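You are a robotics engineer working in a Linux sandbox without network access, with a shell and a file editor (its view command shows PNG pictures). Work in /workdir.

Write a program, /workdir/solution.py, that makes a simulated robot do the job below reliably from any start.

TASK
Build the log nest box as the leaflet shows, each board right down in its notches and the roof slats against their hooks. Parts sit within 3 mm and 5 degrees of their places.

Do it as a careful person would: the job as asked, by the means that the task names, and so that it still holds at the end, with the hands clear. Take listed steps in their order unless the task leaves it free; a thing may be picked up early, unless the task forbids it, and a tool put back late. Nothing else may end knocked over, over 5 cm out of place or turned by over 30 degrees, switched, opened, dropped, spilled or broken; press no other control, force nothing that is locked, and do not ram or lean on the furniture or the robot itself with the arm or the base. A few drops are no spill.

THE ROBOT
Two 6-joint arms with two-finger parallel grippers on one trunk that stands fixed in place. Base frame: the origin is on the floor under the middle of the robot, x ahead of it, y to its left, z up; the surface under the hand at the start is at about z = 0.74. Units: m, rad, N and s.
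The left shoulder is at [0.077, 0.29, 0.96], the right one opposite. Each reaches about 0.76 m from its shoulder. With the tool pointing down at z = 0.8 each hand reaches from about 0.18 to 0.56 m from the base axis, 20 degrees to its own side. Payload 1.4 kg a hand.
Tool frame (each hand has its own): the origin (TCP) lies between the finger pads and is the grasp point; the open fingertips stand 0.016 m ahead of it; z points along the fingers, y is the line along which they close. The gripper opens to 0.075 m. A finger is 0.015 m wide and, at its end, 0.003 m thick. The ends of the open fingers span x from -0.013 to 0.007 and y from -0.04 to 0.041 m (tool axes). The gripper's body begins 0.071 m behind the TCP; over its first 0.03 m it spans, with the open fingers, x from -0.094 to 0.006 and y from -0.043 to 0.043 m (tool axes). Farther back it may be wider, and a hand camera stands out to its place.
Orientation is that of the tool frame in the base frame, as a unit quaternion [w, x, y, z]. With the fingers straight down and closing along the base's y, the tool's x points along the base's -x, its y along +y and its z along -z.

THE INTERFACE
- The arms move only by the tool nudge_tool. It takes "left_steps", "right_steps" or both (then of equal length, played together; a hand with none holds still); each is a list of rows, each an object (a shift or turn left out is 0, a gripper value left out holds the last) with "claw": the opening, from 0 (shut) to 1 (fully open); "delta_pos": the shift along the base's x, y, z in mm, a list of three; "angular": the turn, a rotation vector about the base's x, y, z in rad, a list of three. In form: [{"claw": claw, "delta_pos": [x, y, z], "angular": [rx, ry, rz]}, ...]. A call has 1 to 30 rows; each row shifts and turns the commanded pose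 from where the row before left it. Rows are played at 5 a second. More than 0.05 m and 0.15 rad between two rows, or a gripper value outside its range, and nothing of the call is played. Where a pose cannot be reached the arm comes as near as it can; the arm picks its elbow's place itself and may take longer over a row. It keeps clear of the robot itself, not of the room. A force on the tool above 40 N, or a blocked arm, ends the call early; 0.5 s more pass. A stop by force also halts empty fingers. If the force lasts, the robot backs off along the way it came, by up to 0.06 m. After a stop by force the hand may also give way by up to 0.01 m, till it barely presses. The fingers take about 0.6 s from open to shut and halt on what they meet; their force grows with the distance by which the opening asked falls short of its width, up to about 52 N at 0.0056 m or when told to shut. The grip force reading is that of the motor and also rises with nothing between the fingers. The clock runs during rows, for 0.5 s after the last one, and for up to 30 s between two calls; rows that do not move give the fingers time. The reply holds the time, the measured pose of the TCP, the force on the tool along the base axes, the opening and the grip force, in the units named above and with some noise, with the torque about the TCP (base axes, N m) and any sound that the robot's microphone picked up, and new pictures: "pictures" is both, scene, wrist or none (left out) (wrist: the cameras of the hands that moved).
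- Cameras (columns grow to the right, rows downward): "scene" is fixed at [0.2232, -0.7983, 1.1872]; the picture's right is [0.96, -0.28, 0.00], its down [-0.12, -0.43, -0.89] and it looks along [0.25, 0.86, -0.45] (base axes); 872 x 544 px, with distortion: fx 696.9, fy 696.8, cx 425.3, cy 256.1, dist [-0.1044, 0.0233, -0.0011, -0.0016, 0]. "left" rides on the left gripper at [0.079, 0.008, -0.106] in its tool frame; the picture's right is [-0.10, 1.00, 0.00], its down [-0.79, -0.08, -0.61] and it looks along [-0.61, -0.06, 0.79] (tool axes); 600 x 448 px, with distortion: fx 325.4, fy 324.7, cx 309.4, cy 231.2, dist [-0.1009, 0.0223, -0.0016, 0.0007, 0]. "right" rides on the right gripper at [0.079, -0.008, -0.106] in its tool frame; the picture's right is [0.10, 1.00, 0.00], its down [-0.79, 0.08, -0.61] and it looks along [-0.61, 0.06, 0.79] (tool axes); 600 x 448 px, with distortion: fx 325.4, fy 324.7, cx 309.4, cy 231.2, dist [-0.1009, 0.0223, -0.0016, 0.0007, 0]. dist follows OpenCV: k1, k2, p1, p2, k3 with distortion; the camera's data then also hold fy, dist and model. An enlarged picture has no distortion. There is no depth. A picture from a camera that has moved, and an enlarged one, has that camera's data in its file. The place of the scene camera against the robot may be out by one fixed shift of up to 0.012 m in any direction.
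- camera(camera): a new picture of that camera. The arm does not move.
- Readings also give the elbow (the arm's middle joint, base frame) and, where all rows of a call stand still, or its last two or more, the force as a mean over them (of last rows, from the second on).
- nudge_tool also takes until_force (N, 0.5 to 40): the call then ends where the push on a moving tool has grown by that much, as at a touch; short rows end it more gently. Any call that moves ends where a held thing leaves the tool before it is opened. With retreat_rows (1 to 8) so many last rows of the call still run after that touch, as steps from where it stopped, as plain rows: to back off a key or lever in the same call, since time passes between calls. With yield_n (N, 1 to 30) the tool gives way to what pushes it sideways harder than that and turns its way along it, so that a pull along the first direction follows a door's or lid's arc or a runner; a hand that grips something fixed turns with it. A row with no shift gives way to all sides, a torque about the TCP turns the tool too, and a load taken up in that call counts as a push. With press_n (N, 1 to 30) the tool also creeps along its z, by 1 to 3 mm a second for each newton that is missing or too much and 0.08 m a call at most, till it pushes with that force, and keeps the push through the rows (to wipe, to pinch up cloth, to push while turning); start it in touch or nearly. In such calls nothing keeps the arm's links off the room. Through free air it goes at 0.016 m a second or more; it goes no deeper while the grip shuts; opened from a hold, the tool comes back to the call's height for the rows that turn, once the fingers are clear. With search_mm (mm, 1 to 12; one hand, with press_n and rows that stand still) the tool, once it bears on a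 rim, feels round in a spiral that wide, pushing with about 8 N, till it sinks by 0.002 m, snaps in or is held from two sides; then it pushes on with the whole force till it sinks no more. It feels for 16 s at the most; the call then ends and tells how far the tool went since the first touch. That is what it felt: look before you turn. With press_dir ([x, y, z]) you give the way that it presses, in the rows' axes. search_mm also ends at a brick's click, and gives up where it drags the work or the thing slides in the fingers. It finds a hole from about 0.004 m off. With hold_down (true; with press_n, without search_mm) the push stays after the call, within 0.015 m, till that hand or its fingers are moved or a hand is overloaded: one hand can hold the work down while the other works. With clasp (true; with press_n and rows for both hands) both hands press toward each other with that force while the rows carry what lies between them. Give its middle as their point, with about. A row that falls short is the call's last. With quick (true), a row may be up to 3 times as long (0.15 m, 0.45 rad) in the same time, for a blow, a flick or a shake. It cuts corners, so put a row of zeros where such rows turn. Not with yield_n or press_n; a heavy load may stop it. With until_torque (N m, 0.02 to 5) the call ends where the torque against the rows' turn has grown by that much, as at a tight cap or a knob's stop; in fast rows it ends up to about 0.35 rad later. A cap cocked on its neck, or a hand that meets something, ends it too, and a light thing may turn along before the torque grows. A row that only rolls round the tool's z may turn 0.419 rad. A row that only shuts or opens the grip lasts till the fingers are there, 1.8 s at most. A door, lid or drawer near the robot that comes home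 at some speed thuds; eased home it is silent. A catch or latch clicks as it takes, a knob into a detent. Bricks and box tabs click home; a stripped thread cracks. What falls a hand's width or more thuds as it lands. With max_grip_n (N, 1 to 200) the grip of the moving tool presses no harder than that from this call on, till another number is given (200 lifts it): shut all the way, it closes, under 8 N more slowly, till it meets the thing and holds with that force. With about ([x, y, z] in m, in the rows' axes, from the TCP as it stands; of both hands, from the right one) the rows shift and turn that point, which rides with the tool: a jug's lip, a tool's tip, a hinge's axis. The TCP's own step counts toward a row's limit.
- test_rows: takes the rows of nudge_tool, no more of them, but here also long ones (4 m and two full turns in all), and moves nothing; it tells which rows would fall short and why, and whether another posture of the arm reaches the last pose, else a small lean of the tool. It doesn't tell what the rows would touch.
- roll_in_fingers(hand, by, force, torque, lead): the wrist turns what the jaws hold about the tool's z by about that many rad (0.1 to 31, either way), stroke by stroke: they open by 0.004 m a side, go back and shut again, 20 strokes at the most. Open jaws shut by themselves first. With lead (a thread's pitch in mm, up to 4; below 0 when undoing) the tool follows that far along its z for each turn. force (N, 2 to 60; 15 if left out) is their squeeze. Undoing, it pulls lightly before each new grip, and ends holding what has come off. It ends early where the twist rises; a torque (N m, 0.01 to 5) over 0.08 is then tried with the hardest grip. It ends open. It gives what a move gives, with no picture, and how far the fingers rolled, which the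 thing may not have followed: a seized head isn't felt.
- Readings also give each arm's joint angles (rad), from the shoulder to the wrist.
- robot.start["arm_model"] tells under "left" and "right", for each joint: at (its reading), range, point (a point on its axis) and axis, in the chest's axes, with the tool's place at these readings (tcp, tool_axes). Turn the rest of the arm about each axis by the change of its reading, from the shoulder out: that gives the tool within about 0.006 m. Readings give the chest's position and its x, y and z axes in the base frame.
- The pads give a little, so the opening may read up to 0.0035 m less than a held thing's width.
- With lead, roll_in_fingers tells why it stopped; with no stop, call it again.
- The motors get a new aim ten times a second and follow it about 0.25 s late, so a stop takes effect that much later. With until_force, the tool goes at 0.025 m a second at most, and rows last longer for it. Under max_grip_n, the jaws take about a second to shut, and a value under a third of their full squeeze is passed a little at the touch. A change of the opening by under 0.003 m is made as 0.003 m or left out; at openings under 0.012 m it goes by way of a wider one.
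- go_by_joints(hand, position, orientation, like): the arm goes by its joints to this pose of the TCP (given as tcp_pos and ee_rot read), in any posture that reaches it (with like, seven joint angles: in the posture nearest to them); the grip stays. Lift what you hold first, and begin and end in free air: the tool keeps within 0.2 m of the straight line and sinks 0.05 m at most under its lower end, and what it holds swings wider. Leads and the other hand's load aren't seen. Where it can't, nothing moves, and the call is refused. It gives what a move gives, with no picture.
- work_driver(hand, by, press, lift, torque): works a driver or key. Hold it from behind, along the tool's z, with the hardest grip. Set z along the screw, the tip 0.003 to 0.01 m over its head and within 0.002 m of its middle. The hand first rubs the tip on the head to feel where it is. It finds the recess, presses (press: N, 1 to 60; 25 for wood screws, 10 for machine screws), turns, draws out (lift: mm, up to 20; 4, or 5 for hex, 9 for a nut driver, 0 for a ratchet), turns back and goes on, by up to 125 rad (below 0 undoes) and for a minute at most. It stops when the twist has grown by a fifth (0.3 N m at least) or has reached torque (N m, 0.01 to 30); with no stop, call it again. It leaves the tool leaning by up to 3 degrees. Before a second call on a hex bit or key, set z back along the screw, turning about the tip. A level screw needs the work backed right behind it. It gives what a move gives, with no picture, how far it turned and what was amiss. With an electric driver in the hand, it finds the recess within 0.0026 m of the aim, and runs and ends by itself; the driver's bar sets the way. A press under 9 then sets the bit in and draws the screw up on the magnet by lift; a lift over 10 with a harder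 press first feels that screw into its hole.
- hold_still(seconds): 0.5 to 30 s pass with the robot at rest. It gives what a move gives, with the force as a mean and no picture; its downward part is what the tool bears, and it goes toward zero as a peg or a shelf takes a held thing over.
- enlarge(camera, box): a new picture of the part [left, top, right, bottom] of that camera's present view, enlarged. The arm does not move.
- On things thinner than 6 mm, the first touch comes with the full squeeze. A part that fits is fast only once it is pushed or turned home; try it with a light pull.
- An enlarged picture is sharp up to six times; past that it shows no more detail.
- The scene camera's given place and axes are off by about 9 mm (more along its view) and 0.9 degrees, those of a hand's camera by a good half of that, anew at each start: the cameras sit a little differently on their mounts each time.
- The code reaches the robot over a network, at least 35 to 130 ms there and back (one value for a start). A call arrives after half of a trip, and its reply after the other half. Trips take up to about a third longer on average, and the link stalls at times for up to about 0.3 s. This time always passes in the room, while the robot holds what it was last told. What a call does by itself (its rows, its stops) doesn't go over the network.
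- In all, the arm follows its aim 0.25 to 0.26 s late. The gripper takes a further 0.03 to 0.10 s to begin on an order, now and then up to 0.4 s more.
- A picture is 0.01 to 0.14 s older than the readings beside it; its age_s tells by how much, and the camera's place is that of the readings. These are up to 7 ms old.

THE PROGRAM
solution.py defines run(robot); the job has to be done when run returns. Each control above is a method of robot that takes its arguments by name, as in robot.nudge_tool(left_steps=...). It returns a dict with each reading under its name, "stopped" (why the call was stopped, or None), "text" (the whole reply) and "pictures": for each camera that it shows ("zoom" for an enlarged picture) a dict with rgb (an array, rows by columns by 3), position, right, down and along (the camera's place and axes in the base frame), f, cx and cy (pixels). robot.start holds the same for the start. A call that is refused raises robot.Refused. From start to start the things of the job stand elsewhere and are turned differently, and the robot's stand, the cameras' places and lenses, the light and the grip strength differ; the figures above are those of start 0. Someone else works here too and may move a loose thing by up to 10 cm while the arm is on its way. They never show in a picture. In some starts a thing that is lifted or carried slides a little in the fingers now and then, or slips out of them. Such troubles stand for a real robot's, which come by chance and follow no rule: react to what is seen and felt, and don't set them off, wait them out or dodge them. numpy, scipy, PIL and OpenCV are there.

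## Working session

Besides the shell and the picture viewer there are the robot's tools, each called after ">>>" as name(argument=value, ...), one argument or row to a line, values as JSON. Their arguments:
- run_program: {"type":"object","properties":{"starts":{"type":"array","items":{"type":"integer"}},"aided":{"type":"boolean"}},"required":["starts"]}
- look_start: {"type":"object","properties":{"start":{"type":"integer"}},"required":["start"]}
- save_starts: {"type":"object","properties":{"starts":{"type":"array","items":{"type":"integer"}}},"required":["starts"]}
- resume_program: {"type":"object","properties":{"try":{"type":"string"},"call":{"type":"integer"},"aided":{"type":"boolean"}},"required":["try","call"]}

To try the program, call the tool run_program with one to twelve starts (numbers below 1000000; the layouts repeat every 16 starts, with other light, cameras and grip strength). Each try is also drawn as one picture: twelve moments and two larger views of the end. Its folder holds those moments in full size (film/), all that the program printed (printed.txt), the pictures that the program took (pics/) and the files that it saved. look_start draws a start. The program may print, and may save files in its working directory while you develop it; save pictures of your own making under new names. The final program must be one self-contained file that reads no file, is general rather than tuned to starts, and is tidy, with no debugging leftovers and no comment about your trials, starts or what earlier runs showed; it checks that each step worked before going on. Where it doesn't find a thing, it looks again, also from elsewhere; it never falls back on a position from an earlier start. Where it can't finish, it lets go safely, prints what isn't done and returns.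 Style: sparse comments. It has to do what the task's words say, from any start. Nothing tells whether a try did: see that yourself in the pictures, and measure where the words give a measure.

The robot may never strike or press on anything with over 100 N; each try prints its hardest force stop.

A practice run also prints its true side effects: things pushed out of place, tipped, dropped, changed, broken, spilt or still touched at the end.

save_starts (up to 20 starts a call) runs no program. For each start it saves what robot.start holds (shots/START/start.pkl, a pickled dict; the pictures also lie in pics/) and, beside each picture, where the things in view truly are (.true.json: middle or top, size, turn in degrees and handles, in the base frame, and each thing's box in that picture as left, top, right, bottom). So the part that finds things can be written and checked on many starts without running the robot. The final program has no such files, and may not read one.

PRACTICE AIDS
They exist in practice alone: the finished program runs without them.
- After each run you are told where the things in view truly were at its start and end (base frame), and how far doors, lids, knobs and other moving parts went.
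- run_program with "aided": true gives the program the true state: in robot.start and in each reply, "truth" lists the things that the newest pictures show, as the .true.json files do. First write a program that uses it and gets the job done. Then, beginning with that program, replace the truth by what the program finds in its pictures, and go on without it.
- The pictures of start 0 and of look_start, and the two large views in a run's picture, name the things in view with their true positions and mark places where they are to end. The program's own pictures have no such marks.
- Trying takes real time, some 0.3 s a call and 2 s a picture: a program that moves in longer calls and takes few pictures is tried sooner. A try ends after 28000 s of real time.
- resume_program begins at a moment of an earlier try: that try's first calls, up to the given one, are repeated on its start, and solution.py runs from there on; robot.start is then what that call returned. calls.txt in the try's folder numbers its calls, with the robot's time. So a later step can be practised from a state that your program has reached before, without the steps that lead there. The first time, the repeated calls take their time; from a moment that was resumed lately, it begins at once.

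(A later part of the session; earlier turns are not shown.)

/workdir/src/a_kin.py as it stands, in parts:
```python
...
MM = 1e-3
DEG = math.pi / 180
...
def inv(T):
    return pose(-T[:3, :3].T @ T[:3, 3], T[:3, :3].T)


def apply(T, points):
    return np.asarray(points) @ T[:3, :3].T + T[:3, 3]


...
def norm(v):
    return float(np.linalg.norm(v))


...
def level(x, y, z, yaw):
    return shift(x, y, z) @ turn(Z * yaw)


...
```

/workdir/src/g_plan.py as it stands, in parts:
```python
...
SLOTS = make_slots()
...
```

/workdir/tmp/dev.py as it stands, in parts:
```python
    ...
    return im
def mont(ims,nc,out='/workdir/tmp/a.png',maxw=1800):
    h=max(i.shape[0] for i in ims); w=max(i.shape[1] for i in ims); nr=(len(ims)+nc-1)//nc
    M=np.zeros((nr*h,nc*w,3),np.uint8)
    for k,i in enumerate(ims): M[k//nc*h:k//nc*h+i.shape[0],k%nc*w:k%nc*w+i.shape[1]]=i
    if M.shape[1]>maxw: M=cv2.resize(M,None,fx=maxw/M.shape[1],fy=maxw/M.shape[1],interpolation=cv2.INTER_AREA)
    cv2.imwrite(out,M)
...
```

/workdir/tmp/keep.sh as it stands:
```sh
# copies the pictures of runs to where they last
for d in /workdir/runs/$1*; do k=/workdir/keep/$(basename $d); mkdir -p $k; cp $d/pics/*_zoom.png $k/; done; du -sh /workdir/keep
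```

>>> run_program(
  starts=[136,137,138,139,140,141,142,143,144,145,146,147],
)

```text
start 136: the program ran to its end; ended at 949 s after 605 calls; force stops 0; side effects: none; picture: runs/052_start136/film.png
truly, at the start (base frame, m): nest box floor middle [0.433, 0.223, 0.767], turned 109.0 degrees; notched wall board middle [0.297, 0.367, 0.77], turned 13.0 degrees; notched wall board middle [0.465, 0.405, 0.77], turned 13.0 degrees; notched wall board middle [0.287, 0.411, 0.77], turned 13.0 degrees; notched wall board middle [0.455, 0.449, 0.77], turned 13.0 degrees; notched wall board middle [0.277, 0.455, 0.77], turned 13.0 degrees; notched wall board middle [0.445, 0.493, 0.77], turned 13.0 degrees; notched wall board middle [0.267, 0.499, 0.77], turned 13.0 degrees; notched wall board middle [0.435, 0.537, 0.77], turned 13.0 degrees; notched wall board middle [0.257, 0.543, 0.77], turned 13.0 degrees; notched wall board middle [0.425, 0.581, 0.77], turned 13.0 degrees; entrance gable middle [0.414, -0.139, 0.781], turned 13.0 degrees; plain gable middle [0.578, -0.102, 0.781], turned 13.0 degrees; green roof slat middle [0.376, 0.026, 0.757], turned -77.0 degrees; green roof slat middle [0.541, 0.064, 0.757], turned -77.0 degrees; green roof slat middle [0.393, -0.052, 0.757], turned -77.0 degrees
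truly, at the end (base frame, m): nest box floor middle [0.433, 0.222, 0.767], turned 109.0 degrees; notched wall board middle [0.45, 0.173, 0.785], turned 19.0 degrees; notched wall board middle [0.416, 0.271, 0.785], turned 19.0 degrees; notched wall board middle [0.482, 0.239, 0.805], turned -71.0 degrees; notched wall board middle [0.384, 0.205, 0.805], turned -71.0 degrees; notched wall board middle [0.417, 0.271, 0.825], turned 19.0 degrees; notched wall board middle [0.451, 0.173, 0.825], turned 19.0 degrees; notched wall board middle [0.384, 0.205, 0.845], turned -71.0 degrees; notched wall board middle [0.483, 0.239, 0.845], turned -71.0 degrees; notched wall board middle [0.451, 0.173, 0.864], turned 19.0 degrees; notched wall board middle [0.417, 0.271, 0.864], turned 19.0 degrees; entrance gable middle [0.483, 0.238, 0.896], turned -71.0 degrees; plain gable middle [0.385, 0.205, 0.896], turned 109.0 degrees; green roof slat middle [0.451, 0.166, 0.895], turned -72.0 degrees; green roof slat middle [0.415, 0.277, 0.895], turned -72.0 degrees; green roof slat middle [0.424, 0.247, 0.917], turned -72.0 degrees
The nest box is built.
calls 605, real 2334 s, in calls 1887 s

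start 137: the program ran to its end; ended at 677 s after 517 calls; force stops 0; side effects: none; picture: runs/052_start137/film.png
truly, at the start (base frame, m): nest box floor middle [0.416, -0.029, 0.767], turned -84.0 degrees; notched wall board middle [0.276, 0.132, 0.77], turned 6.0 degrees; notched wall board middle [0.447, 0.151, 0.77], turned 6.0 degrees; notched wall board middle [0.271, 0.176, 0.77], turned 6.0 degrees; notched wall board middle [0.442, 0.195, 0.77], turned 6.0 degrees; notched wall board middle [0.266, 0.221, 0.77], turned 6.0 degrees; notched wall board middle [0.437, 0.24, 0.77], turned 6.0 degrees; notched wall board middle [0.261, 0.266, 0.77], turned 6.0 degrees; notched wall board middle [0.432, 0.285, 0.77], turned 6.0 degrees; notched wall board middle [0.256, 0.311, 0.77], turned 6.0 degrees; notched wall board middle [0.427, 0.33, 0.77], turned 6.0 degrees; entrance gable middle [0.336, -0.385, 0.781], turned 6.0 degrees; plain gable middle [0.503, -0.366, 0.781], turned 6.0 degrees; green roof slat middle [0.316, -0.216, 0.757], turned -84.0 degrees; green roof slat middle [0.485, -0.197, 0.757], turned -84.0 degrees; green roof slat middle [0.324, -0.326, 0.757], turned -94.0 degrees
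truly, at the end (base frame, m): nest box floor middle [0.416, -0.029, 0.767], turned -84.0 degrees; notched wall board middle [0.422, -0.081, 0.825], turned 7.0 degrees; notched wall board middle [0.422, -0.081, 0.785], turned 6.0 degrees; notched wall board middle [0.41, 0.022, 0.785], turned 7.0 degrees; notched wall board middle [0.468, -0.023, 0.805], turned -83.0 degrees; notched wall board middle [0.364, -0.035, 0.805], turned -83.0 degrees; notched wall board middle [0.468, -0.024, 0.845], turned -83.0 degrees; notched wall board middle [0.41, 0.022, 0.825], turned 7.0 degrees; notched wall board middle [0.365, -0.036, 0.845], turned -83.0 degrees; notched wall board middle [0.41, 0.022, 0.864], turned 7.0 degrees; notched wall board middle [0.423, -0.081, 0.864], turned 7.0 degrees; entrance gable middle [0.365, -0.036, 0.896], turned 97.0 degrees; plain gable middle [0.468, -0.023, 0.896], turned 97.0 degrees; green roof slat middle [0.409, 0.028, 0.895], turned -83.0 degrees; green roof slat middle [0.423, -0.087, 0.895], turned -83.0 degrees; green roof slat middle [0.418, -0.057, 0.917], turned -83.0 degrees
The nest box is built.
calls 517, real 1881 s, in calls 1601 s

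start 138: the program ran to its end; ended at 813 s after 561 calls; force stops 0; side effects: none; picture: runs/052_start138/film.png
truly, at the start (base frame, m): nest box floor middle [0.43, -0.06, 0.767], turned 5.0 degrees; notched wall board middle [0.307, 0.154, 0.77], turned 1.0 degrees; notched wall board middle [0.553, 0.101, 0.77], turned -6.0 degrees; notched wall board middle [0.306, 0.199, 0.77], turned 1.0 degrees; notched wall board middle [0.478, 0.201, 0.77], turned 1.0 degrees; notched wall board middle [0.306, 0.244, 0.77], turned 1.0 degrees; notched wall board middle [0.478, 0.246, 0.77], turned 1.0 degrees; notched wall board middle [0.306, 0.289, 0.77], turned 1.0 degrees; notched wall board middle [0.478, 0.291, 0.77], turned 1.0 degrees; notched wall board middle [0.305, 0.334, 0.77], turned 1.0 degrees; notched wall board middle [0.477, 0.336, 0.77], turned 1.0 degrees; entrance gable middle [0.314, -0.366, 0.781], turned 1.0 degrees; plain gable middle [0.482, -0.364, 0.781], turned 1.0 degrees; green roof slat middle [0.311, -0.196, 0.757], turned -89.0 degrees; green roof slat middle [0.48, -0.209, 0.757], turned -93.0 degrees; green roof slat middle [0.312, -0.276, 0.757], turned -89.0 degrees
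truly, at the end (base frame, m): nest box floor middle [0.413, -0.073, 0.767], turned 90.0 degrees; notched wall board middle [0.413, -0.126, 0.864], turned 180.0 degrees; notched wall board middle [0.413, -0.125, 0.785], turned 0.0 degrees; notched wall board middle [0.413, -0.021, 0.785], turned 0.0 degrees; notched wall board middle [0.465, -0.073, 0.805], turned -90.0 degrees; notched wall board middle [0.361, -0.073, 0.805], turned -90.0 degrees; notched wall board middle [0.413, -0.125, 0.825], turned 0.0 degrees; notched wall board middle [0.413, -0.021, 0.825], turned 0.0 degrees; notched wall board middle [0.465, -0.073, 0.845], turned -90.0 degrees; notched wall board middle [0.361, -0.073, 0.845], turned -90.0 degrees; notched wall board middle [0.413, -0.022, 0.864], turned 0.0 degrees; entrance gable middle [0.361, -0.074, 0.896], turned 90.0 degrees; plain gable middle [0.465, -0.074, 0.896], turned 91.0 degrees; green roof slat middle [0.412, -0.016, 0.895], turned 90.0 degrees; green roof slat middle [0.413, -0.132, 0.895], turned -90.0 degrees; green roof slat middle [0.414, -0.101, 0.917], turned -90.0 degrees
The nest box is built.
calls 561, real 2133 s, in calls 1791 s

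start 139: the program ran to its end; ended at 1002 s after 622 calls; force stops 0; side effects: none; picture: runs/052_start139/film.png
truly, at the start (base frame, m): nest box floor middle [0.476, -0.09, 0.767], turned -121.0 degrees; notched wall board middle [0.391, 0.119, 0.77], turned -7.0 degrees; notched wall board middle [0.562, 0.098, 0.77], turned -7.0 degrees; notched wall board middle [0.397, 0.164, 0.77], turned -7.0 degrees; notched wall board middle [0.568, 0.143, 0.77], turned -7.0 degrees; notched wall board middle [0.402, 0.209, 0.77], turned -7.0 degrees; notched wall board middle [0.573, 0.188, 0.77], turned -7.0 degrees; notched wall board middle [0.408, 0.253, 0.77], turned -7.0 degrees; notched wall board middle [0.578, 0.233, 0.77], turned -7.0 degrees; notched wall board middle [0.413, 0.298, 0.77], turned -7.0 degrees; notched wall board middle [0.584, 0.277, 0.77], turned -7.0 degrees; entrance gable middle [0.331, -0.397, 0.781], turned -7.0 degrees; plain gable middle [0.498, -0.417, 0.781], turned -7.0 degrees; green roof slat middle [0.35, -0.228, 0.757], turned -97.0 degrees; green roof slat middle [0.519, -0.249, 0.757], turned -97.0 degrees; green roof slat middle [0.341, -0.308, 0.757], turned -97.0 degrees
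truly, at the end (base frame, m): nest box floor middle [0.477, -0.059, 0.767], turned -98.0 degrees; notched wall board middle [0.529, -0.065, 0.805], turned 82.0 degrees; notched wall board middle [0.484, -0.007, 0.785], turned -8.0 degrees; notched wall board middle [0.529, -0.065, 0.845], turned 82.0 degrees; notched wall board middle [0.426, -0.052, 0.805], turned -98.0 degrees; notched wall board middle [0.47, -0.11, 0.825], turned -8.0 degrees; notched wall board middle [0.47, -0.11, 0.785], turned -7.0 degrees; notched wall board middle [0.426, -0.051, 0.845], turned -98.0 degrees; notched wall board middle [0.484, -0.007, 0.825], turned -8.0 degrees; notched wall board middle [0.471, -0.11, 0.864], turned -8.0 degrees; notched wall board middle [0.485, -0.007, 0.864], turned -8.0 degrees; entrance gable middle [0.529, -0.065, 0.896], turned -98.0 degrees; plain gable middle [0.426, -0.051, 0.896], turned 82.0 degrees; green roof slat middle [0.481, -0.031, 0.917], turned 82.0 degrees; green roof slat middle [0.485, 0.0, 0.895], turned 82.0 degrees; green roof slat middle [0.472, -0.085, 0.917], turned -98.0 degrees
the roof slat is not where it was
The nest box is built.
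calls 622, real 2529 s, in calls 2069 s

start 140: the program ran to its end; ended at 768 s after 584 calls; force stops 0; side effects: none; picture: runs/052_start140/film.png
truly, at the start (base frame, m): nest box floor middle [0.454, -0.105, 0.767], turned -101.0 degrees; notched wall board middle [0.37, 0.09, 0.77], turned -11.0 degrees; notched wall board middle [0.539, 0.056, 0.77], turned -11.0 degrees; notched wall board middle [0.379, 0.134, 0.77], turned -11.0 degrees; notched wall board middle [0.548, 0.1, 0.77], turned -11.0 degrees; notched wall board middle [0.388, 0.178, 0.77], turned -11.0 degrees; notched wall board middle [0.557, 0.144, 0.77], turned -11.0 degrees; notched wall board middle [0.397, 0.223, 0.77], turned -11.0 degrees; notched wall board middle [0.565, 0.189, 0.77], turned -11.0 degrees; notched wall board middle [0.406, 0.267, 0.77], turned -11.0 degrees; notched wall board middle [0.574, 0.233, 0.77], turned -11.0 degrees; entrance gable middle [0.269, -0.42, 0.781], turned -11.0 degrees; plain gable middle [0.434, -0.453, 0.781], turned -11.0 degrees; green roof slat middle [0.302, -0.253, 0.757], turned -101.0 degrees; green roof slat middle [0.468, -0.287, 0.757], turned -101.0 degrees; green roof slat middle [0.286, -0.331, 0.757], turned -101.0 degrees
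truly, at the end (base frame, m): nest box floor middle [0.455, -0.106, 0.767], turned -101.0 degrees; notched wall board middle [0.506, -0.115, 0.805], turned 79.0 degrees; notched wall board middle [0.465, -0.055, 0.785], turned -11.0 degrees; notched wall board middle [0.506, -0.115, 0.845], turned 80.0 degrees; notched wall board middle [0.404, -0.096, 0.805], turned -101.0 degrees; notched wall board middle [0.445, -0.157, 0.785], turned -11.0 degrees; notched wall board middle [0.465, -0.055, 0.825], turned -10.0 degrees; notched wall board middle [0.445, -0.157, 0.825], turned -10.0 degrees; notched wall board middle [0.404, -0.097, 0.845], turned -100.0 degrees; notched wall board middle [0.446, -0.157, 0.864], turned -10.0 degrees; notched wall board middle [0.464, -0.055, 0.864], turned -10.0 degrees; entrance gable middle [0.404, -0.097, 0.896], turned 80.0 degrees; plain gable middle [0.507, -0.115, 0.896], turned 80.0 degrees; green roof slat middle [0.465, -0.049, 0.895], turned -100.0 degrees; green roof slat middle [0.443, -0.163, 0.895], turned -100.0 degrees; green roof slat middle [0.46, -0.079, 0.917], turned -100.0 degrees
The nest box is built.
calls 584, real 2147 s, in calls 1877 s

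start 141: the program ran to its end; ended at 1041 s after 692 calls; force stops 0; side effects: none; picture: runs/052_start141/film.png
truly, at the start (base frame, m): nest box floor middle [0.437, -0.154, 0.767], turned 81.0 degrees; notched wall board middle [0.385, 0.058, 0.77], turned -15.0 degrees; notched wall board middle [0.551, 0.013, 0.77], turned -15.0 degrees; notched wall board middle [0.397, 0.102, 0.77], turned -15.0 degrees; notched wall board middle [0.563, 0.057, 0.77], turned -15.0 degrees; notched wall board middle [0.409, 0.145, 0.77], turned -15.0 degrees; notched wall board middle [0.575, 0.1, 0.77], turned -15.0 degrees; notched wall board middle [0.421, 0.189, 0.77], turned -15.0 degrees; notched wall board middle [0.587, 0.143, 0.77], turned -15.0 degrees; notched wall board middle [0.433, 0.232, 0.77], turned -15.0 degrees; notched wall board middle [0.599, 0.187, 0.77], turned -15.0 degrees; entrance gable middle [0.251, -0.444, 0.781], turned -15.0 degrees; plain gable middle [0.413, -0.488, 0.781], turned -15.0 degrees; green roof slat middle [0.295, -0.28, 0.757], turned -105.0 degrees; green roof slat middle [0.459, -0.324, 0.757], turned -105.0 degrees; green roof slat middle [0.273, -0.357, 0.757], turned -105.0 degrees
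truly, at the end (base frame, m): nest box floor middle [0.46, -0.101, 0.767], turned 73.0 degrees; notched wall board middle [0.51, -0.117, 0.805], turned 73.0 degrees; notched wall board middle [0.445, -0.151, 0.785], turned -17.0 degrees; notched wall board middle [0.509, -0.117, 0.845], turned 72.0 degrees; notched wall board middle [0.41, -0.086, 0.805], turned -107.0 degrees; notched wall board middle [0.475, -0.051, 0.785], turned -17.0 degrees; notched wall board middle [0.475, -0.052, 0.825], turned -17.0 degrees; notched wall board middle [0.444, -0.151, 0.825], turned -17.0 degrees; notched wall board middle [0.41, -0.085, 0.845], turned -107.0 degrees; notched wall board middle [0.444, -0.151, 0.864], turned -18.0 degrees; notched wall board middle [0.476, -0.052, 0.864], turned -18.0 degrees; entrance gable middle [0.411, -0.085, 0.896], turned 73.0 degrees; plain gable middle [0.51, -0.117, 0.896], turned 73.0 degrees; green roof slat middle [0.478, -0.045, 0.895], turned -108.0 degrees; green roof slat middle [0.445, -0.157, 0.895], turned -108.0 degrees; green roof slat middle [0.469, -0.075, 0.917], turned -108.0 degrees
The nest box is built.
calls 692, real 2668 s, in calls 2183 s

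start 142: the program ran to its end; ended at 856 s after 615 calls; force stops 0; side effects: none; picture: runs/052_start142/film.png
truly, at the start (base frame, m): nest box floor middle [0.485, 0.046, 0.767], turned -89.0 degrees; notched wall board middle [0.362, 0.22, 0.77], turned 1.0 degrees; notched wall board middle [0.534, 0.222, 0.77], turned 1.0 degrees; notched wall board middle [0.362, 0.265, 0.77], turned 1.0 degrees; notched wall board middle [0.534, 0.267, 0.77], turned 1.0 degrees; notched wall board middle [0.362, 0.31, 0.77], turned 1.0 degrees; notched wall board middle [0.534, 0.312, 0.77], turned 1.0 degrees; notched wall board middle [0.361, 0.355, 0.77], turned 1.0 degrees; notched wall board middle [0.533, 0.357, 0.77], turned 1.0 degrees; notched wall board middle [0.361, 0.4, 0.77], turned 1.0 degrees; notched wall board middle [0.533, 0.402, 0.77], turned 1.0 degrees; entrance gable middle [0.369, -0.3, 0.781], turned 1.0 degrees; plain gable middle [0.537, -0.298, 0.781], turned 1.0 degrees; green roof slat middle [0.367, -0.13, 0.757], turned -89.0 degrees; green roof slat middle [0.537, -0.128, 0.757], turned -89.0 degrees; green roof slat middle [0.368, -0.21, 0.757], turned -89.0 degrees
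truly, at the end (base frame, m): nest box floor middle [0.485, 0.046, 0.767], turned -89.0 degrees; notched wall board middle [0.486, -0.006, 0.785], turned 1.0 degrees; notched wall board middle [0.485, 0.098, 0.785], turned 1.0 degrees; notched wall board middle [0.433, 0.045, 0.805], turned -89.0 degrees; notched wall board middle [0.537, 0.046, 0.805], turned -89.0 degrees; notched wall board middle [0.486, -0.006, 0.825], turned 0.0 degrees; notched wall board middle [0.485, 0.098, 0.825], turned 1.0 degrees; notched wall board middle [0.537, 0.046, 0.845], turned -90.0 degrees; notched wall board middle [0.433, 0.045, 0.845], turned -90.0 degrees; notched wall board middle [0.486, -0.007, 0.864], turned 0.0 degrees; notched wall board middle [0.485, 0.097, 0.864], turned 0.0 degrees; entrance gable middle [0.537, 0.046, 0.896], turned 90.0 degrees; plain gable middle [0.433, 0.046, 0.896], turned 90.0 degrees; green roof slat middle [0.485, 0.104, 0.895], turned -90.0 degrees; green roof slat middle [0.485, 0.073, 0.917], turned -90.0 degrees; green roof slat middle [0.484, 0.019, 0.917], turned -90.0 degrees
a roof slat slipped out of the right hand
The nest box is built.
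calls 615, real 2230 s, in calls 1888 s

start 143: the program ran to its end; ended at 846 s after 612 calls; force stops 0; side effects: none; picture: runs/052_start143/film.png
truly, at the start (base frame, m): nest box floor middle [0.462, 0.015, 0.767], turned 100.0 degrees; notched wall board middle [0.331, 0.167, 0.77], turned 15.0 degrees; notched wall board middle [0.497, 0.211, 0.77], turned 15.0 degrees; notched wall board middle [0.32, 0.211, 0.77], turned 15.0 degrees; notched wall board middle [0.486, 0.255, 0.77], turned 15.0 degrees; notched wall board middle [0.308, 0.254, 0.77], turned 15.0 degrees; notched wall board middle [0.474, 0.298, 0.77], turned 15.0 degrees; notched wall board middle [0.297, 0.298, 0.77], turned 15.0 degrees; notched wall board middle [0.463, 0.342, 0.77], turned 15.0 degrees; notched wall board middle [0.285, 0.341, 0.77], turned 15.0 degrees; notched wall board middle [0.451, 0.385, 0.77], turned 15.0 degrees; entrance gable middle [0.466, -0.335, 0.781], turned 15.0 degrees; plain gable middle [0.629, -0.292, 0.781], turned 15.0 degrees; green roof slat middle [0.422, -0.171, 0.757], turned -75.0 degrees; green roof slat middle [0.586, -0.127, 0.757], turned -75.0 degrees; green roof slat middle [0.442, -0.248, 0.757], turned -75.0 degrees
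truly, at the end (base frame, m): nest box floor middle [0.463, 0.014, 0.767], turned 100.0 degrees; notched wall board middle [0.453, 0.065, 0.785], turned 10.0 degrees; notched wall board middle [0.472, -0.037, 0.785], turned 10.0 degrees; notched wall board middle [0.411, 0.004, 0.845], turned -80.0 degrees; notched wall board middle [0.514, 0.023, 0.805], turned -80.0 degrees; notched wall board middle [0.411, 0.004, 0.805], turned -80.0 degrees; notched wall board middle [0.472, -0.038, 0.825], turned 10.0 degrees; notched wall board middle [0.453, 0.065, 0.864], turned 10.0 degrees; notched wall board middle [0.514, 0.022, 0.845], turned -80.0 degrees; notched wall board middle [0.454, 0.065, 0.825], turned 10.0 degrees; notched wall board middle [0.471, -0.038, 0.864], turned 10.0 degrees; entrance gable middle [0.513, 0.023, 0.896], turned 100.0 degrees; plain gable middle [0.411, 0.005, 0.896], turned 100.0 degrees; green roof slat middle [0.472, -0.043, 0.895], turned -80.0 degrees; green roof slat middle [0.453, 0.071, 0.895], turned 100.0 degrees; green roof slat middle [0.468, -0.013, 0.917], turned -80.0 degrees
The nest box is built.
calls 612, real 2243 s, in calls 1934 s

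start 144: the program ran to its end; ended at 705 s after 543 calls; force stops 0; side effects: none; picture: runs/052_start144/film.png
truly, at the start (base frame, m): nest box floor middle [0.393, 0.032, 0.767], turned -26.0 degrees; notched wall board middle [0.27, 0.191, 0.77], turned 0.0 degrees; notched wall board middle [0.442, 0.19, 0.77], turned 0.0 degrees; notched wall board middle [0.27, 0.236, 0.77], turned 0.0 degrees; notched wall board middle [0.442, 0.235, 0.77], turned 0.0 degrees; notched wall board middle [0.27, 0.281, 0.77], turned 0.0 degrees; notched wall board middle [0.442, 0.28, 0.77], turned 0.0 degrees; notched wall board middle [0.27, 0.326, 0.77], turned 0.0 degrees; notched wall board middle [0.442, 0.325, 0.77], turned 0.0 degrees; notched wall board middle [0.27, 0.371, 0.77], turned 0.0 degrees; notched wall board middle [0.442, 0.37, 0.77], turned 0.0 degrees; entrance gable middle [0.272, -0.329, 0.781], turned 0.0 degrees; plain gable middle [0.44, -0.33, 0.781], turned 0.0 degrees; green roof slat middle [0.271, -0.159, 0.757], turned -90.0 degrees; green roof slat middle [0.441, -0.16, 0.757], turned -90.0 degrees; green roof slat middle [0.271, -0.239, 0.757], turned -90.0 degrees
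truly, at the end (base frame, m): nest box floor middle [0.381, 0.035, 0.767], turned -98.0 degrees; notched wall board middle [0.388, 0.086, 0.785], turned -8.0 degrees; notched wall board middle [0.373, -0.017, 0.785], turned -8.0 degrees; notched wall board middle [0.329, 0.042, 0.805], turned -98.0 degrees; notched wall board middle [0.432, 0.027, 0.805], turned -98.0 degrees; notched wall board middle [0.388, 0.086, 0.825], turned -9.0 degrees; notched wall board middle [0.373, -0.017, 0.825], turned -9.0 degrees; notched wall board middle [0.33, 0.042, 0.845], turned -99.0 degrees; notched wall board middle [0.432, 0.027, 0.845], turned -98.0 degrees; notched wall board middle [0.388, 0.086, 0.864], turned -8.0 degrees; notched wall board middle [0.374, -0.017, 0.864], turned -8.0 degrees; entrance gable middle [0.329, 0.041, 0.896], turned 82.0 degrees; plain gable middle [0.433, 0.027, 0.896], turned 82.0 degrees; green roof slat middle [0.389, 0.092, 0.895], turned 82.0 degrees; green roof slat middle [0.384, 0.061, 0.917], turned -98.0 degrees; green roof slat middle [0.375, 0.008, 0.917], turned -98.0 degrees
the left arm was stopped: out of reach
the left arm was stopped: out of reach
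The nest box is built.
calls 543, real 1927 s, in calls 1658 s

start 145: the program ran to its end; ended at 956 s after 636 calls; force stops 0; side effects: none; picture: runs/052_start145/film.png
truly, at the start (base frame, m): nest box floor middle [0.432, -0.012, 0.767], turned -87.0 degrees; notched wall board middle [0.302, 0.156, 0.77], turned 3.0 degrees; notched wall board middle [0.587, 0.104, 0.752], turned 76.0 degrees; notched wall board middle [0.299, 0.201, 0.77], turned 3.0 degrees; notched wall board middle [0.471, 0.21, 0.77], turned 3.0 degrees; notched wall board middle [0.297, 0.246, 0.77], turned 3.0 degrees; notched wall board middle [0.469, 0.255, 0.77], turned 3.0 degrees; notched wall board middle [0.295, 0.291, 0.77], turned 3.0 degrees; notched wall board middle [0.466, 0.3, 0.77], turned 3.0 degrees; notched wall board middle [0.292, 0.336, 0.77], turned 3.0 degrees; notched wall board middle [0.464, 0.345, 0.77], turned 3.0 degrees; entrance gable middle [0.331, -0.363, 0.781], turned 3.0 degrees; plain gable middle [0.499, -0.354, 0.781], turned 3.0 degrees; green roof slat middle [0.321, -0.193, 0.757], turned -87.0 degrees; green roof slat middle [0.491, -0.184, 0.757], turned -87.0 degrees; green roof slat middle [0.325, -0.273, 0.757], turned -87.0 degrees
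truly, at the end (base frame, m): nest box floor middle [0.408, -0.065, 0.767], turned -83.0 degrees; notched wall board middle [0.401, -0.013, 0.785], turned 7.0 degrees; notched wall board middle [0.402, -0.013, 0.825], turned 7.0 degrees; notched wall board middle [0.356, -0.072, 0.805], turned -83.0 degrees; notched wall board middle [0.415, -0.116, 0.785], turned 7.0 degrees; notched wall board middle [0.402, -0.013, 0.864], turned 6.0 degrees; notched wall board middle [0.46, -0.058, 0.805], turned -83.0 degrees; notched wall board middle [0.414, -0.116, 0.825], turned -173.0 degrees; notched wall board middle [0.356, -0.071, 0.845], turned -83.0 degrees; notched wall board middle [0.414, -0.116, 0.864], turned -174.0 degrees; notched wall board middle [0.46, -0.059, 0.845], turned -83.0 degrees; entrance gable middle [0.357, -0.071, 0.896], turned 97.0 degrees; plain gable middle [0.46, -0.059, 0.896], turned 97.0 degrees; green roof slat middle [0.4, -0.007, 0.895], turned 97.0 degrees; green roof slat middle [0.415, -0.122, 0.895], turned -83.0 degrees; green roof slat middle [0.411, -0.092, 0.917], turned -83.0 degrees
the floor has moved
The nest box is built.
calls 636, real 2442 s, in calls 2093 s

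start 146: the program ran to its end; ended at 1087 s after 696 calls; force stops 0; side effects: none; picture: runs/052_start146/film.png
truly, at the start (base frame, m): nest box floor middle [0.418, -0.092, 0.767], turned -169.0 degrees; notched wall board middle [0.311, 0.106, 0.77], turned -8.0 degrees; notched wall board middle [0.482, 0.081, 0.77], turned -8.0 degrees; notched wall board middle [0.318, 0.15, 0.77], turned -8.0 degrees; notched wall board middle [0.488, 0.125, 0.77], turned -8.0 degrees; notched wall board middle [0.324, 0.195, 0.77], turned -8.0 degrees; notched wall board middle [0.495, 0.17, 0.77], turned -8.0 degrees; notched wall board middle [0.331, 0.239, 0.77], turned -8.0 degrees; notched wall board middle [0.501, 0.214, 0.77], turned -8.0 degrees; notched wall board middle [0.338, 0.284, 0.77], turned -8.0 degrees; notched wall board middle [0.508, 0.259, 0.77], turned -8.0 degrees; entrance gable middle [0.238, -0.409, 0.781], turned -8.0 degrees; plain gable middle [0.404, -0.433, 0.781], turned -8.0 degrees; green roof slat middle [0.268, -0.216, 0.757], turned -92.0 degrees; green roof slat middle [0.43, -0.265, 0.757], turned -98.0 degrees; green roof slat middle [0.25, -0.32, 0.757], turned -98.0 degrees
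truly, at the end (base frame, m): nest box floor middle [0.403, -0.062, 0.767], turned -90.0 degrees; notched wall board middle [0.404, -0.114, 0.825], turned 1.0 degrees; notched wall board middle [0.403, -0.01, 0.785], turned 0.0 degrees; notched wall board middle [0.404, -0.114, 0.864], turned -180.0 degrees; notched wall board middle [0.403, -0.114, 0.785], turned 0.0 degrees; notched wall board middle [0.352, -0.062, 0.805], turned -90.0 degrees; notched wall board middle [0.456, -0.062, 0.805], turned -90.0 degrees; notched wall board middle [0.352, -0.062, 0.845], turned -90.0 degrees; notched wall board middle [0.403, -0.01, 0.825], turned 1.0 degrees; notched wall board middle [0.403, -0.01, 0.864], turned 0.0 degrees; notched wall board middle [0.455, -0.062, 0.845], turned -90.0 degrees; entrance gable middle [0.352, -0.062, 0.896], turned 90.0 degrees; plain gable middle [0.456, -0.061, 0.896], turned 90.0 degrees; green roof slat middle [0.403, -0.12, 0.895], turned 90.0 degrees; green roof slat middle [0.403, -0.035, 0.917], turned 90.0 degrees; green roof slat middle [0.403, -0.003, 0.895], turned -90.0 degrees
the roof slat is not where it was
The nest box is built.
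calls 696, real 2842 s, in calls 2303 s

start 147: the program ran to its end; ended at 807 s after 569 calls; force stops 0; side effects: none; picture: runs/052_start147/film.png
truly, at the start (base frame, m): nest box floor middle [0.39, 0.011, 0.767], turned -92.0 degrees; notched wall board middle [0.257, 0.133, 0.77], turned 2.0 degrees; notched wall board middle [0.541, 0.08, 0.746], turned -85.0 degrees; notched wall board middle [0.255, 0.178, 0.77], turned 2.0 degrees; notched wall board middle [0.427, 0.183, 0.77], turned 2.0 degrees; notched wall board middle [0.254, 0.223, 0.77], turned 2.0 degrees; notched wall board middle [0.426, 0.228, 0.77], turned 2.0 degrees; notched wall board middle [0.253, 0.268, 0.77], turned 2.0 degrees; notched wall board middle [0.425, 0.273, 0.77], turned 2.0 degrees; notched wall board middle [0.252, 0.313, 0.77], turned 2.0 degrees; notched wall board middle [0.424, 0.318, 0.77], turned 2.0 degrees; entrance gable middle [0.273, -0.387, 0.781], turned 2.0 degrees; plain gable middle [0.441, -0.382, 0.781], turned 2.0 degrees; green roof slat middle [0.268, -0.217, 0.757], turned -88.0 degrees; green roof slat middle [0.438, -0.212, 0.757], turned -88.0 degrees; green roof slat middle [0.27, -0.297, 0.757], turned -88.0 degrees
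truly, at the end (base frame, m): nest box floor middle [0.39, 0.011, 0.767], turned -92.0 degrees; notched wall board middle [0.388, -0.041, 0.825], turned 177.0 degrees; notched wall board middle [0.389, -0.041, 0.785], turned 178.0 degrees; notched wall board middle [0.339, 0.013, 0.805], turned -93.0 degrees; notched wall board middle [0.392, 0.063, 0.785], turned -2.0 degrees; notched wall board middle [0.393, 0.063, 0.825], turned -3.0 degrees; notched wall board middle [0.442, 0.009, 0.805], turned -93.0 degrees; notched wall board middle [0.339, 0.014, 0.845], turned -93.0 degrees; notched wall board middle [0.443, 0.008, 0.845], turned -93.0 degrees; notched wall board middle [0.393, 0.063, 0.864], turned -3.0 degrees; notched wall board middle [0.388, -0.041, 0.864], turned -3.0 degrees; entrance gable middle [0.339, 0.014, 0.896], turned 87.0 degrees; plain gable middle [0.443, 0.009, 0.896], turned 87.0 degrees; green roof slat middle [0.394, 0.069, 0.895], turned -93.0 degrees; green roof slat middle [0.388, -0.047, 0.895], turned -93.0 degrees; green roof slat middle [0.391, 0.038, 0.917], turned -93.0 degrees
the roof slat is not where it was
The nest box is built.
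calls 569, real 2255 s, in calls 1967 s
```

```bash
cd /workdir && sh tmp/keep.sh 052; OMP_NUM_THREADS=1 python tmp/fin.py 052; df -h . | tail -1
```

```text
8.8G	/workdir/keep
/dev/vda        252G   34G   49G  41% /
```

View /workdir/runs/052_start145/film.png

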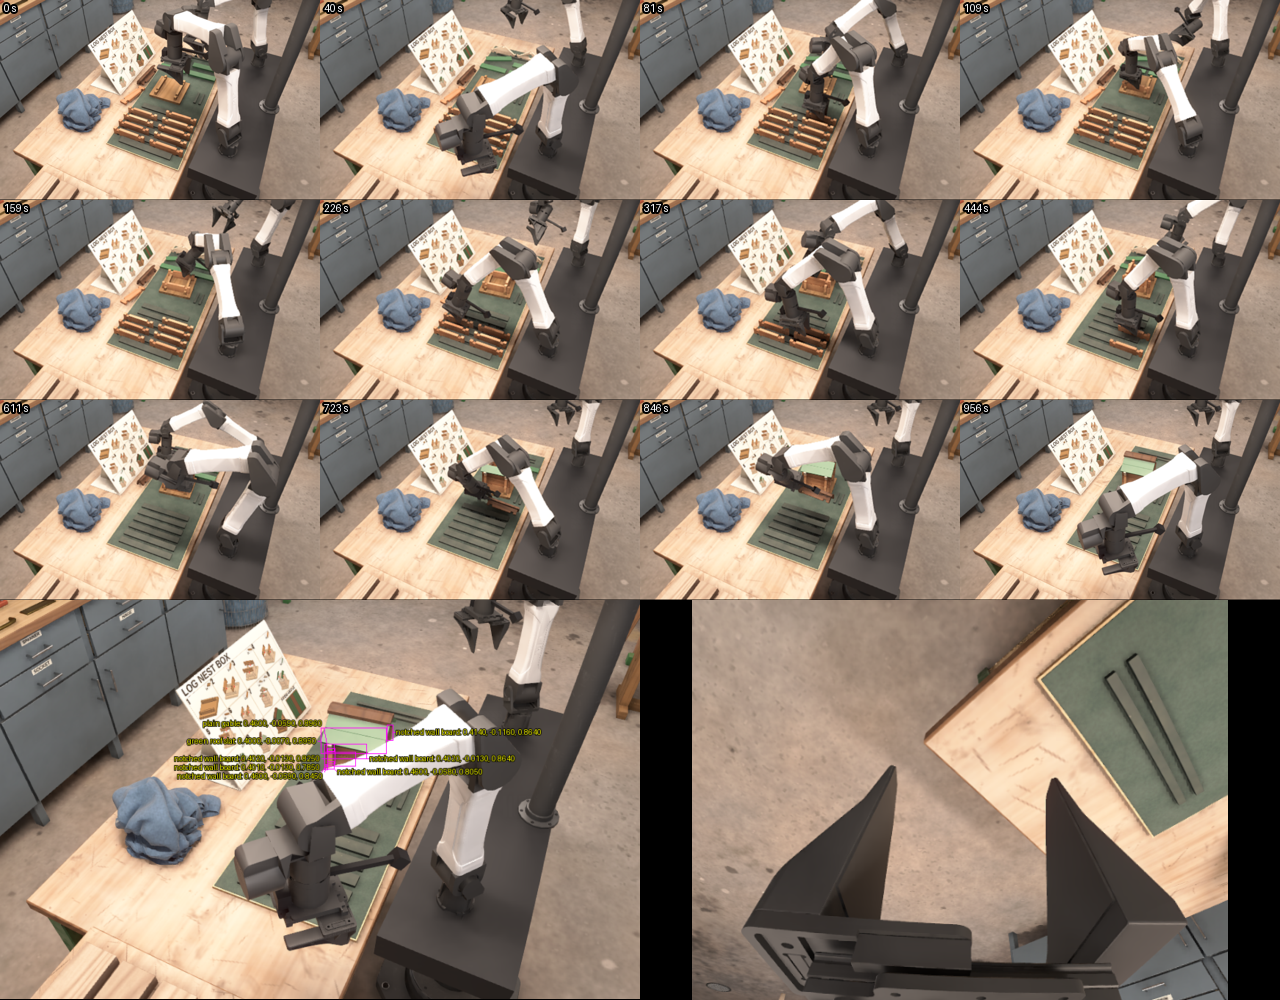

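```bash
cd /workdir && cat tmp/fin.py; ls runs/052_start145 | grep -v state | head; ls runs/052_start145/film | head -30; ls runs/052_start145/pics | tail -5; tail -5 runs/052_start145/printed.txt
```

```text
"""fin.py NNN... : final true errors against the floor (mm), in slot axes, for the top boards, gables and slats; belief for the ridge"""
exec(open('/workdir/tmp/dev.py').read())
import re
def final(truth):
    fl=next(t for t in truth if 'floor' in t['name'])
    F=level(*fl['centre'][:2],0.75,fl['yaw']*DEG)
    cs=[(s,apply(s.local,(s.shape.low+s.shape.high)/2)) for s in SLOTS]
    for it in range(2):
        E={}
        for t in truth:
            c=apply(inv(F),t['centre']); o=[(norm(c-p),k,c-p,p) for k,(s,p) in enumerate(cs) if s.shape.name in t['name']]
            if o: _,k,e,p=min(o,key=lambda a:a[0]); E[k]=(e,p,t)
        low=[(e,p) for k,(e,p,t) in E.items() if k<4 and norm(e)<.004]
        if it==0 and low: F=F@turn(Z*np.clip(np.mean([np.cross(p,e)[2]/norm(p[:2])**2 for e,p in low]),-.5*DEG,.5*DEG))@shift(*np.clip(np.mean([e for e,p in low],0)[:2]*.5,-.0005,.0005))
    return {k:e@SLOTS[k].local[:3,:3]/MM for k,(e,p,t) in E.items()}
if __name__=='__main__':
    for a in sys.argv[1:]:
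        for d in sorted(glob.glob(f'/workdir/runs/{a}*')):
            run=d.split('/')[-1]; calls=load(run)[2]; T=[c[2]['truth'] for c in calls if c[0]=='enlarge' and 'truth' in c[2]]
            if not T: continue
            E=final(max(T[-2:][::-1],key=len)); end=[l for l in open(d+'/notes.txt') if ' end ' in l]
            B=[np.array(v.split(),float) for v in re.findall(r'\[([^\]]*)\]',end[-1])] if end else []
            f=lambda v:'(%.1f %.1f %.1f)'%tuple(v)
            print(run[4:],len(E),'boards %.1f'%max(norm(e) for k,e in E.items() if k<10),'max %.1f'%max(map(norm,E.values())),*[f(E[k]) for k in sorted(E) if k>=10],'| bel',*['%.1f'%b[0] for b in B[2:-1]],*map(f,B[-1:]))
calls.txt
film
film.png
log.pkl
notes.txt
pics
printed.txt
solution.py
00_0s.png
01_40s.png
02_81s.png
03_109s.png
04_159s.png
05_226s.png
06_317s.png
07_444s.png
08_611s.png
09_723s.png
10_846s.png
11_956s.png
684_zoom.png
686_zoom.json
686_zoom.png
688_zoom.json
688_zoom.png
the floor has moved
The nest box is built.
calls 636, real 2442 s, in calls 2093 s
```

```bash
cd /workdir && cat > tmp/fin2.py <<'E'
"""stdin lines: START fx fy yaw | x y z ; x y z ... (mm) -> distance of each to the nearest slot centre"""
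exec(open('/workdir/tmp/dev.py').read())
cs=[apply(s.local,(s.shape.low+s.shape.high)/2) for s in SLOTS]
for l in sys.stdin:
    if '|' not in l: continue
    a,b=l.split('|'); n,x,y,w=a.split()
    F=level(float(x)*MM,float(y)*MM,0.75,float(w)*DEG)
    out=[]
    for p in b.split(';'):
        c=apply(inv(F),np.array(p.split(),float)*MM); out.append(min(norm(c-q) for q in cs)/MM)
    print(n,'max %.1f'%max(out),*['%.1f'%e for e in out])
E
OMP_NUM_THREADS=1 python tmp/fin2.py <<'E'
136 433 222 109|451 173 864;417 271 864;483 238 896;385 205 896;451 166 895;415 277 895;424 247 917
137 416 -29 -84|410 22 864;423 -81 864;365 -36 896;468 -23 896;409 28 895;423 -87 895;418 -57 917
138 413 -73 90|413 -126 864;413 -22 864;361 -74 896;465 -74 896;412 -16 895;413 -132 895;414 -101 917
139 477 -59 -98|471 -110 864;485 -7 864;529 -65 896;426 -51 896;481 -31 917;485 0 895;472 -85 917
140 455 -106 -101|446 -157 864;464 -55 864;404 -97 896;507 -115 896;465 -49 895;443 -163 895;460 -79 917
141 460 -101 73|444 -151 864;476 -52 864;411 -85 896;510 -117 896;478 -45 895;445 -157 895;469 -75 917
142 485 46 -89|486 -7 864;485 97 864;537 46 896;433 46 896;485 104 895;485 73 917;484 19 917
143 463 14 100|453 65 864;471 -38 864;513 23 896;411 5 896;472 -43 895;453 71 895;468 -13 917
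144 381 35 -98|388 86 864;374 -17 864;329 41 896;433 27 896;389 92 895;384 61 917;375 8 917
145 408 -65 -83|402 -13 864;414 -116 864;357 -71 896;460 -59 896;400 -7 895;415 -122 895;411 -92 917
146 403 -62 -90|404 -114 864;403 -10 864;352 -62 896;456 -61 896;403 -120 895;403 -35 917;403 -3 895
147 390 11 -92|393 63 864;388 -41 864;339 14 896;443 9 896;394 69 895;388 -47 895;391 38 917
E
for r in runs/052_*; do grep ' end ' $r/notes.txt | tail -1 | cut -c1-250; done
```

```text
136 max 1.5 1.3 1.2 1.3 1.2 1.5 0.9 0.5
137 max 1.8 1.2 1.8 1.8 0.7 1.2 1.0 1.5
138 max 1.5 1.3 1.3 1.1 1.1 1.4 1.0 1.5
139 max 1.6 1.6 1.2 1.4 1.0 1.4 1.6 1.4
140 max 1.4 1.2 1.2 1.0 1.4 1.1 0.9 0.7
141 max 2.0 1.2 1.3 1.2 0.9 1.2 2.0 1.2
142 max 1.6 1.3 1.6 1.0 1.0 1.0 0.5 1.5
143 max 1.5 1.3 1.5 1.3 0.9 1.1 0.2 0.7
144 max 2.3 1.0 1.0 1.4 1.0 0.4 1.0 2.3
145 max 1.1 1.0 1.1 0.8 0.7 1.0 0.6 0.4
146 max 1.5 1.3 0.8 1.1 1.5 0.1 0.2 1.0
147 max 2.0 1.4 0.8 1.6 1.1 2.0 0.1 0.2
603 end [0.77 1.53 0.76] [0.38 1.26 0.69] [-0.78 -0.05  1.18] [-0.49  0.85  0.35] [-0.43 -0.25  1.09] [0.43 0.86 0.3 ] [ 1.04 -0.34  1.18] (446.9 229.5 749.5 | -71.1 tilt 0.1)
515 end [-0.01  0.65  0.67] [1.39 0.26 0.77] [0.23 0.07 1.34] [0.74 1.12 0.47] [-1.43 -0.2   1.38] [0.47 1.03 0.56] [-0.03 -0.26  1.41] (428.2 -25.2 749.5 | -82.9 tilt 0.1)
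559 end [-1.23 -0.16  0.59] [-0.5  -0.3   0.48] [1.06 1.18 0.28] [-0.29 -0.29  1.17] [0.05 1.08 0.29] [ 0.5  -0.51  1.08] [-0.06  0.66  1.16] (421.9 -69.1 749.5 | 90.0 tilt 0.1)
620 end [ 0.78 -1.13  0.68] [ 0.68 -1.52  0.49] [-0.7  -0.08  1.31] [-0.97  1.27  0.38] [-0.37 -0.64  1.05] [-0.65  0.78  0.33] [-1.13 -0.89  1.33] (489.9 -60.3 749.5 | 82.4 tilt 0.1)
582 end [-1.56 -1.05  0.65] [ 0.87 -1.24  0.62] [0.91 0.87 0.61] [-0.01  0.01  1.05] [0.09 0.13 0.47] [-0.6  -0.09  0.99] [-0.78  0.14  1.37] (467.6 -105.5 749.6 | 78.8 tilt 0.1)
690 end [ 1.13 -0.26  0.77] [-0.57 -0.68  0.6 ] [-1.53  0.34  0.98] [1.43 0.77 0.8 ] [-1.1   0.14  1.03] [-0.56  0.83  0.68] [ 0.09 -0.16  1.34] (469.6 -98.1 749.6 | 73.8 tilt 0.1)
613 end [0.72 0.37 0.55] [-0.4   0.14  0.64] [-0.65  0.41  0.98] [0.12 0.63 0.78] [-1.09 -0.06  0.85] [0.29 0.17 0.82] [-0.32  0.1   1.29] (495.4 44.0 749.5 | -89.8 tilt 0.1)
610 end [0.78 0.08 0.46] [-0.12 -0.4   0.81] [-0.34  0.31  1.08] [-0.55  0.75  0.61] [0.83 0.35 1.05] [-0.48  1.29  0.71] [-0.46  0.07  1.28] (476.2 19.5 749.5 | -78.4 tilt 0.2)
541 end [0.02 0.65 0.82] [0.55 0.37 0.8 ] [-0.96  0.26  1.08] [0.78 0.62 0.67] [-1.25  0.19  0.9 ] [1.21 0.5  0.66] [ 0.09 -0.48  1.33] (379.3 39.4 749.5 | -98.1 tilt 0.1)
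634 end [ 0.54 -0.56  0.76] [-0.87 -0.82  0.72] [-0.26  0.55  0.74] [-0.01  0.37  0.93] [0.39 0.68 1.13] [-0.58  0.31  0.99] [-0.3   0.25  1.43] (419.2 -62.3 749.5 | 97.9 tilt 0.1)
694 end [ 0.02 -0.97  0.68] [ 0.42 -1.23  0.67] [-0.29  0.45  0.86] [-0.27  0.52  0.92] [0.36 0.32 1.2 ] [-0.52  0.06  1.05] [-0.82  0.05  1.3 ] (411.2 -58.4 749.6 | 90.3 tilt 0.0)
567 end [ 1.44 -0.27  0.61] [-0.57 -0.57  0.56] [-1.52  0.21  1.03] [-0.58  0.74  0.7 ] [ 0.42 -0.05  1.04] [-1.15  0.64  0.54] [-0.11 -0.28  1.3 ] (401.9 13.3 749.6 | 88.3 tilt 0.0)
```

```bash
cd /workdir && cat > tmp/ends.py <<'E'
"""ends.py NNN : montage of the last picture each run took"""
import sys,glob,cv2,numpy as np
T=[]
for d in sorted(glob.glob(f'/workdir/runs/{sys.argv[1]}_*')):
    f=sorted(glob.glob(d+'/pics/*.png'),key=lambda p:int(p.split('/')[-1].split('_')[0]))[-int(sys.argv[2]) if len(sys.argv)>2 else -1]
    i=cv2.resize(cv2.imread(f),(440,330),interpolation=cv2.INTER_AREA); cv2.putText(i,d.split('start')[-1],(5,22),0,.7,(0,255,255),2); T.append(i)
while len(T)%4: T.append(T[0]*0)
cv2.imwrite('/workdir/tmp/a.png',np.vstack([np.hstack(T[k:k+4]) for k in range(0,len(T),4)]))
E
python tmp/ends.py 052
```

```text
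(no output)
```

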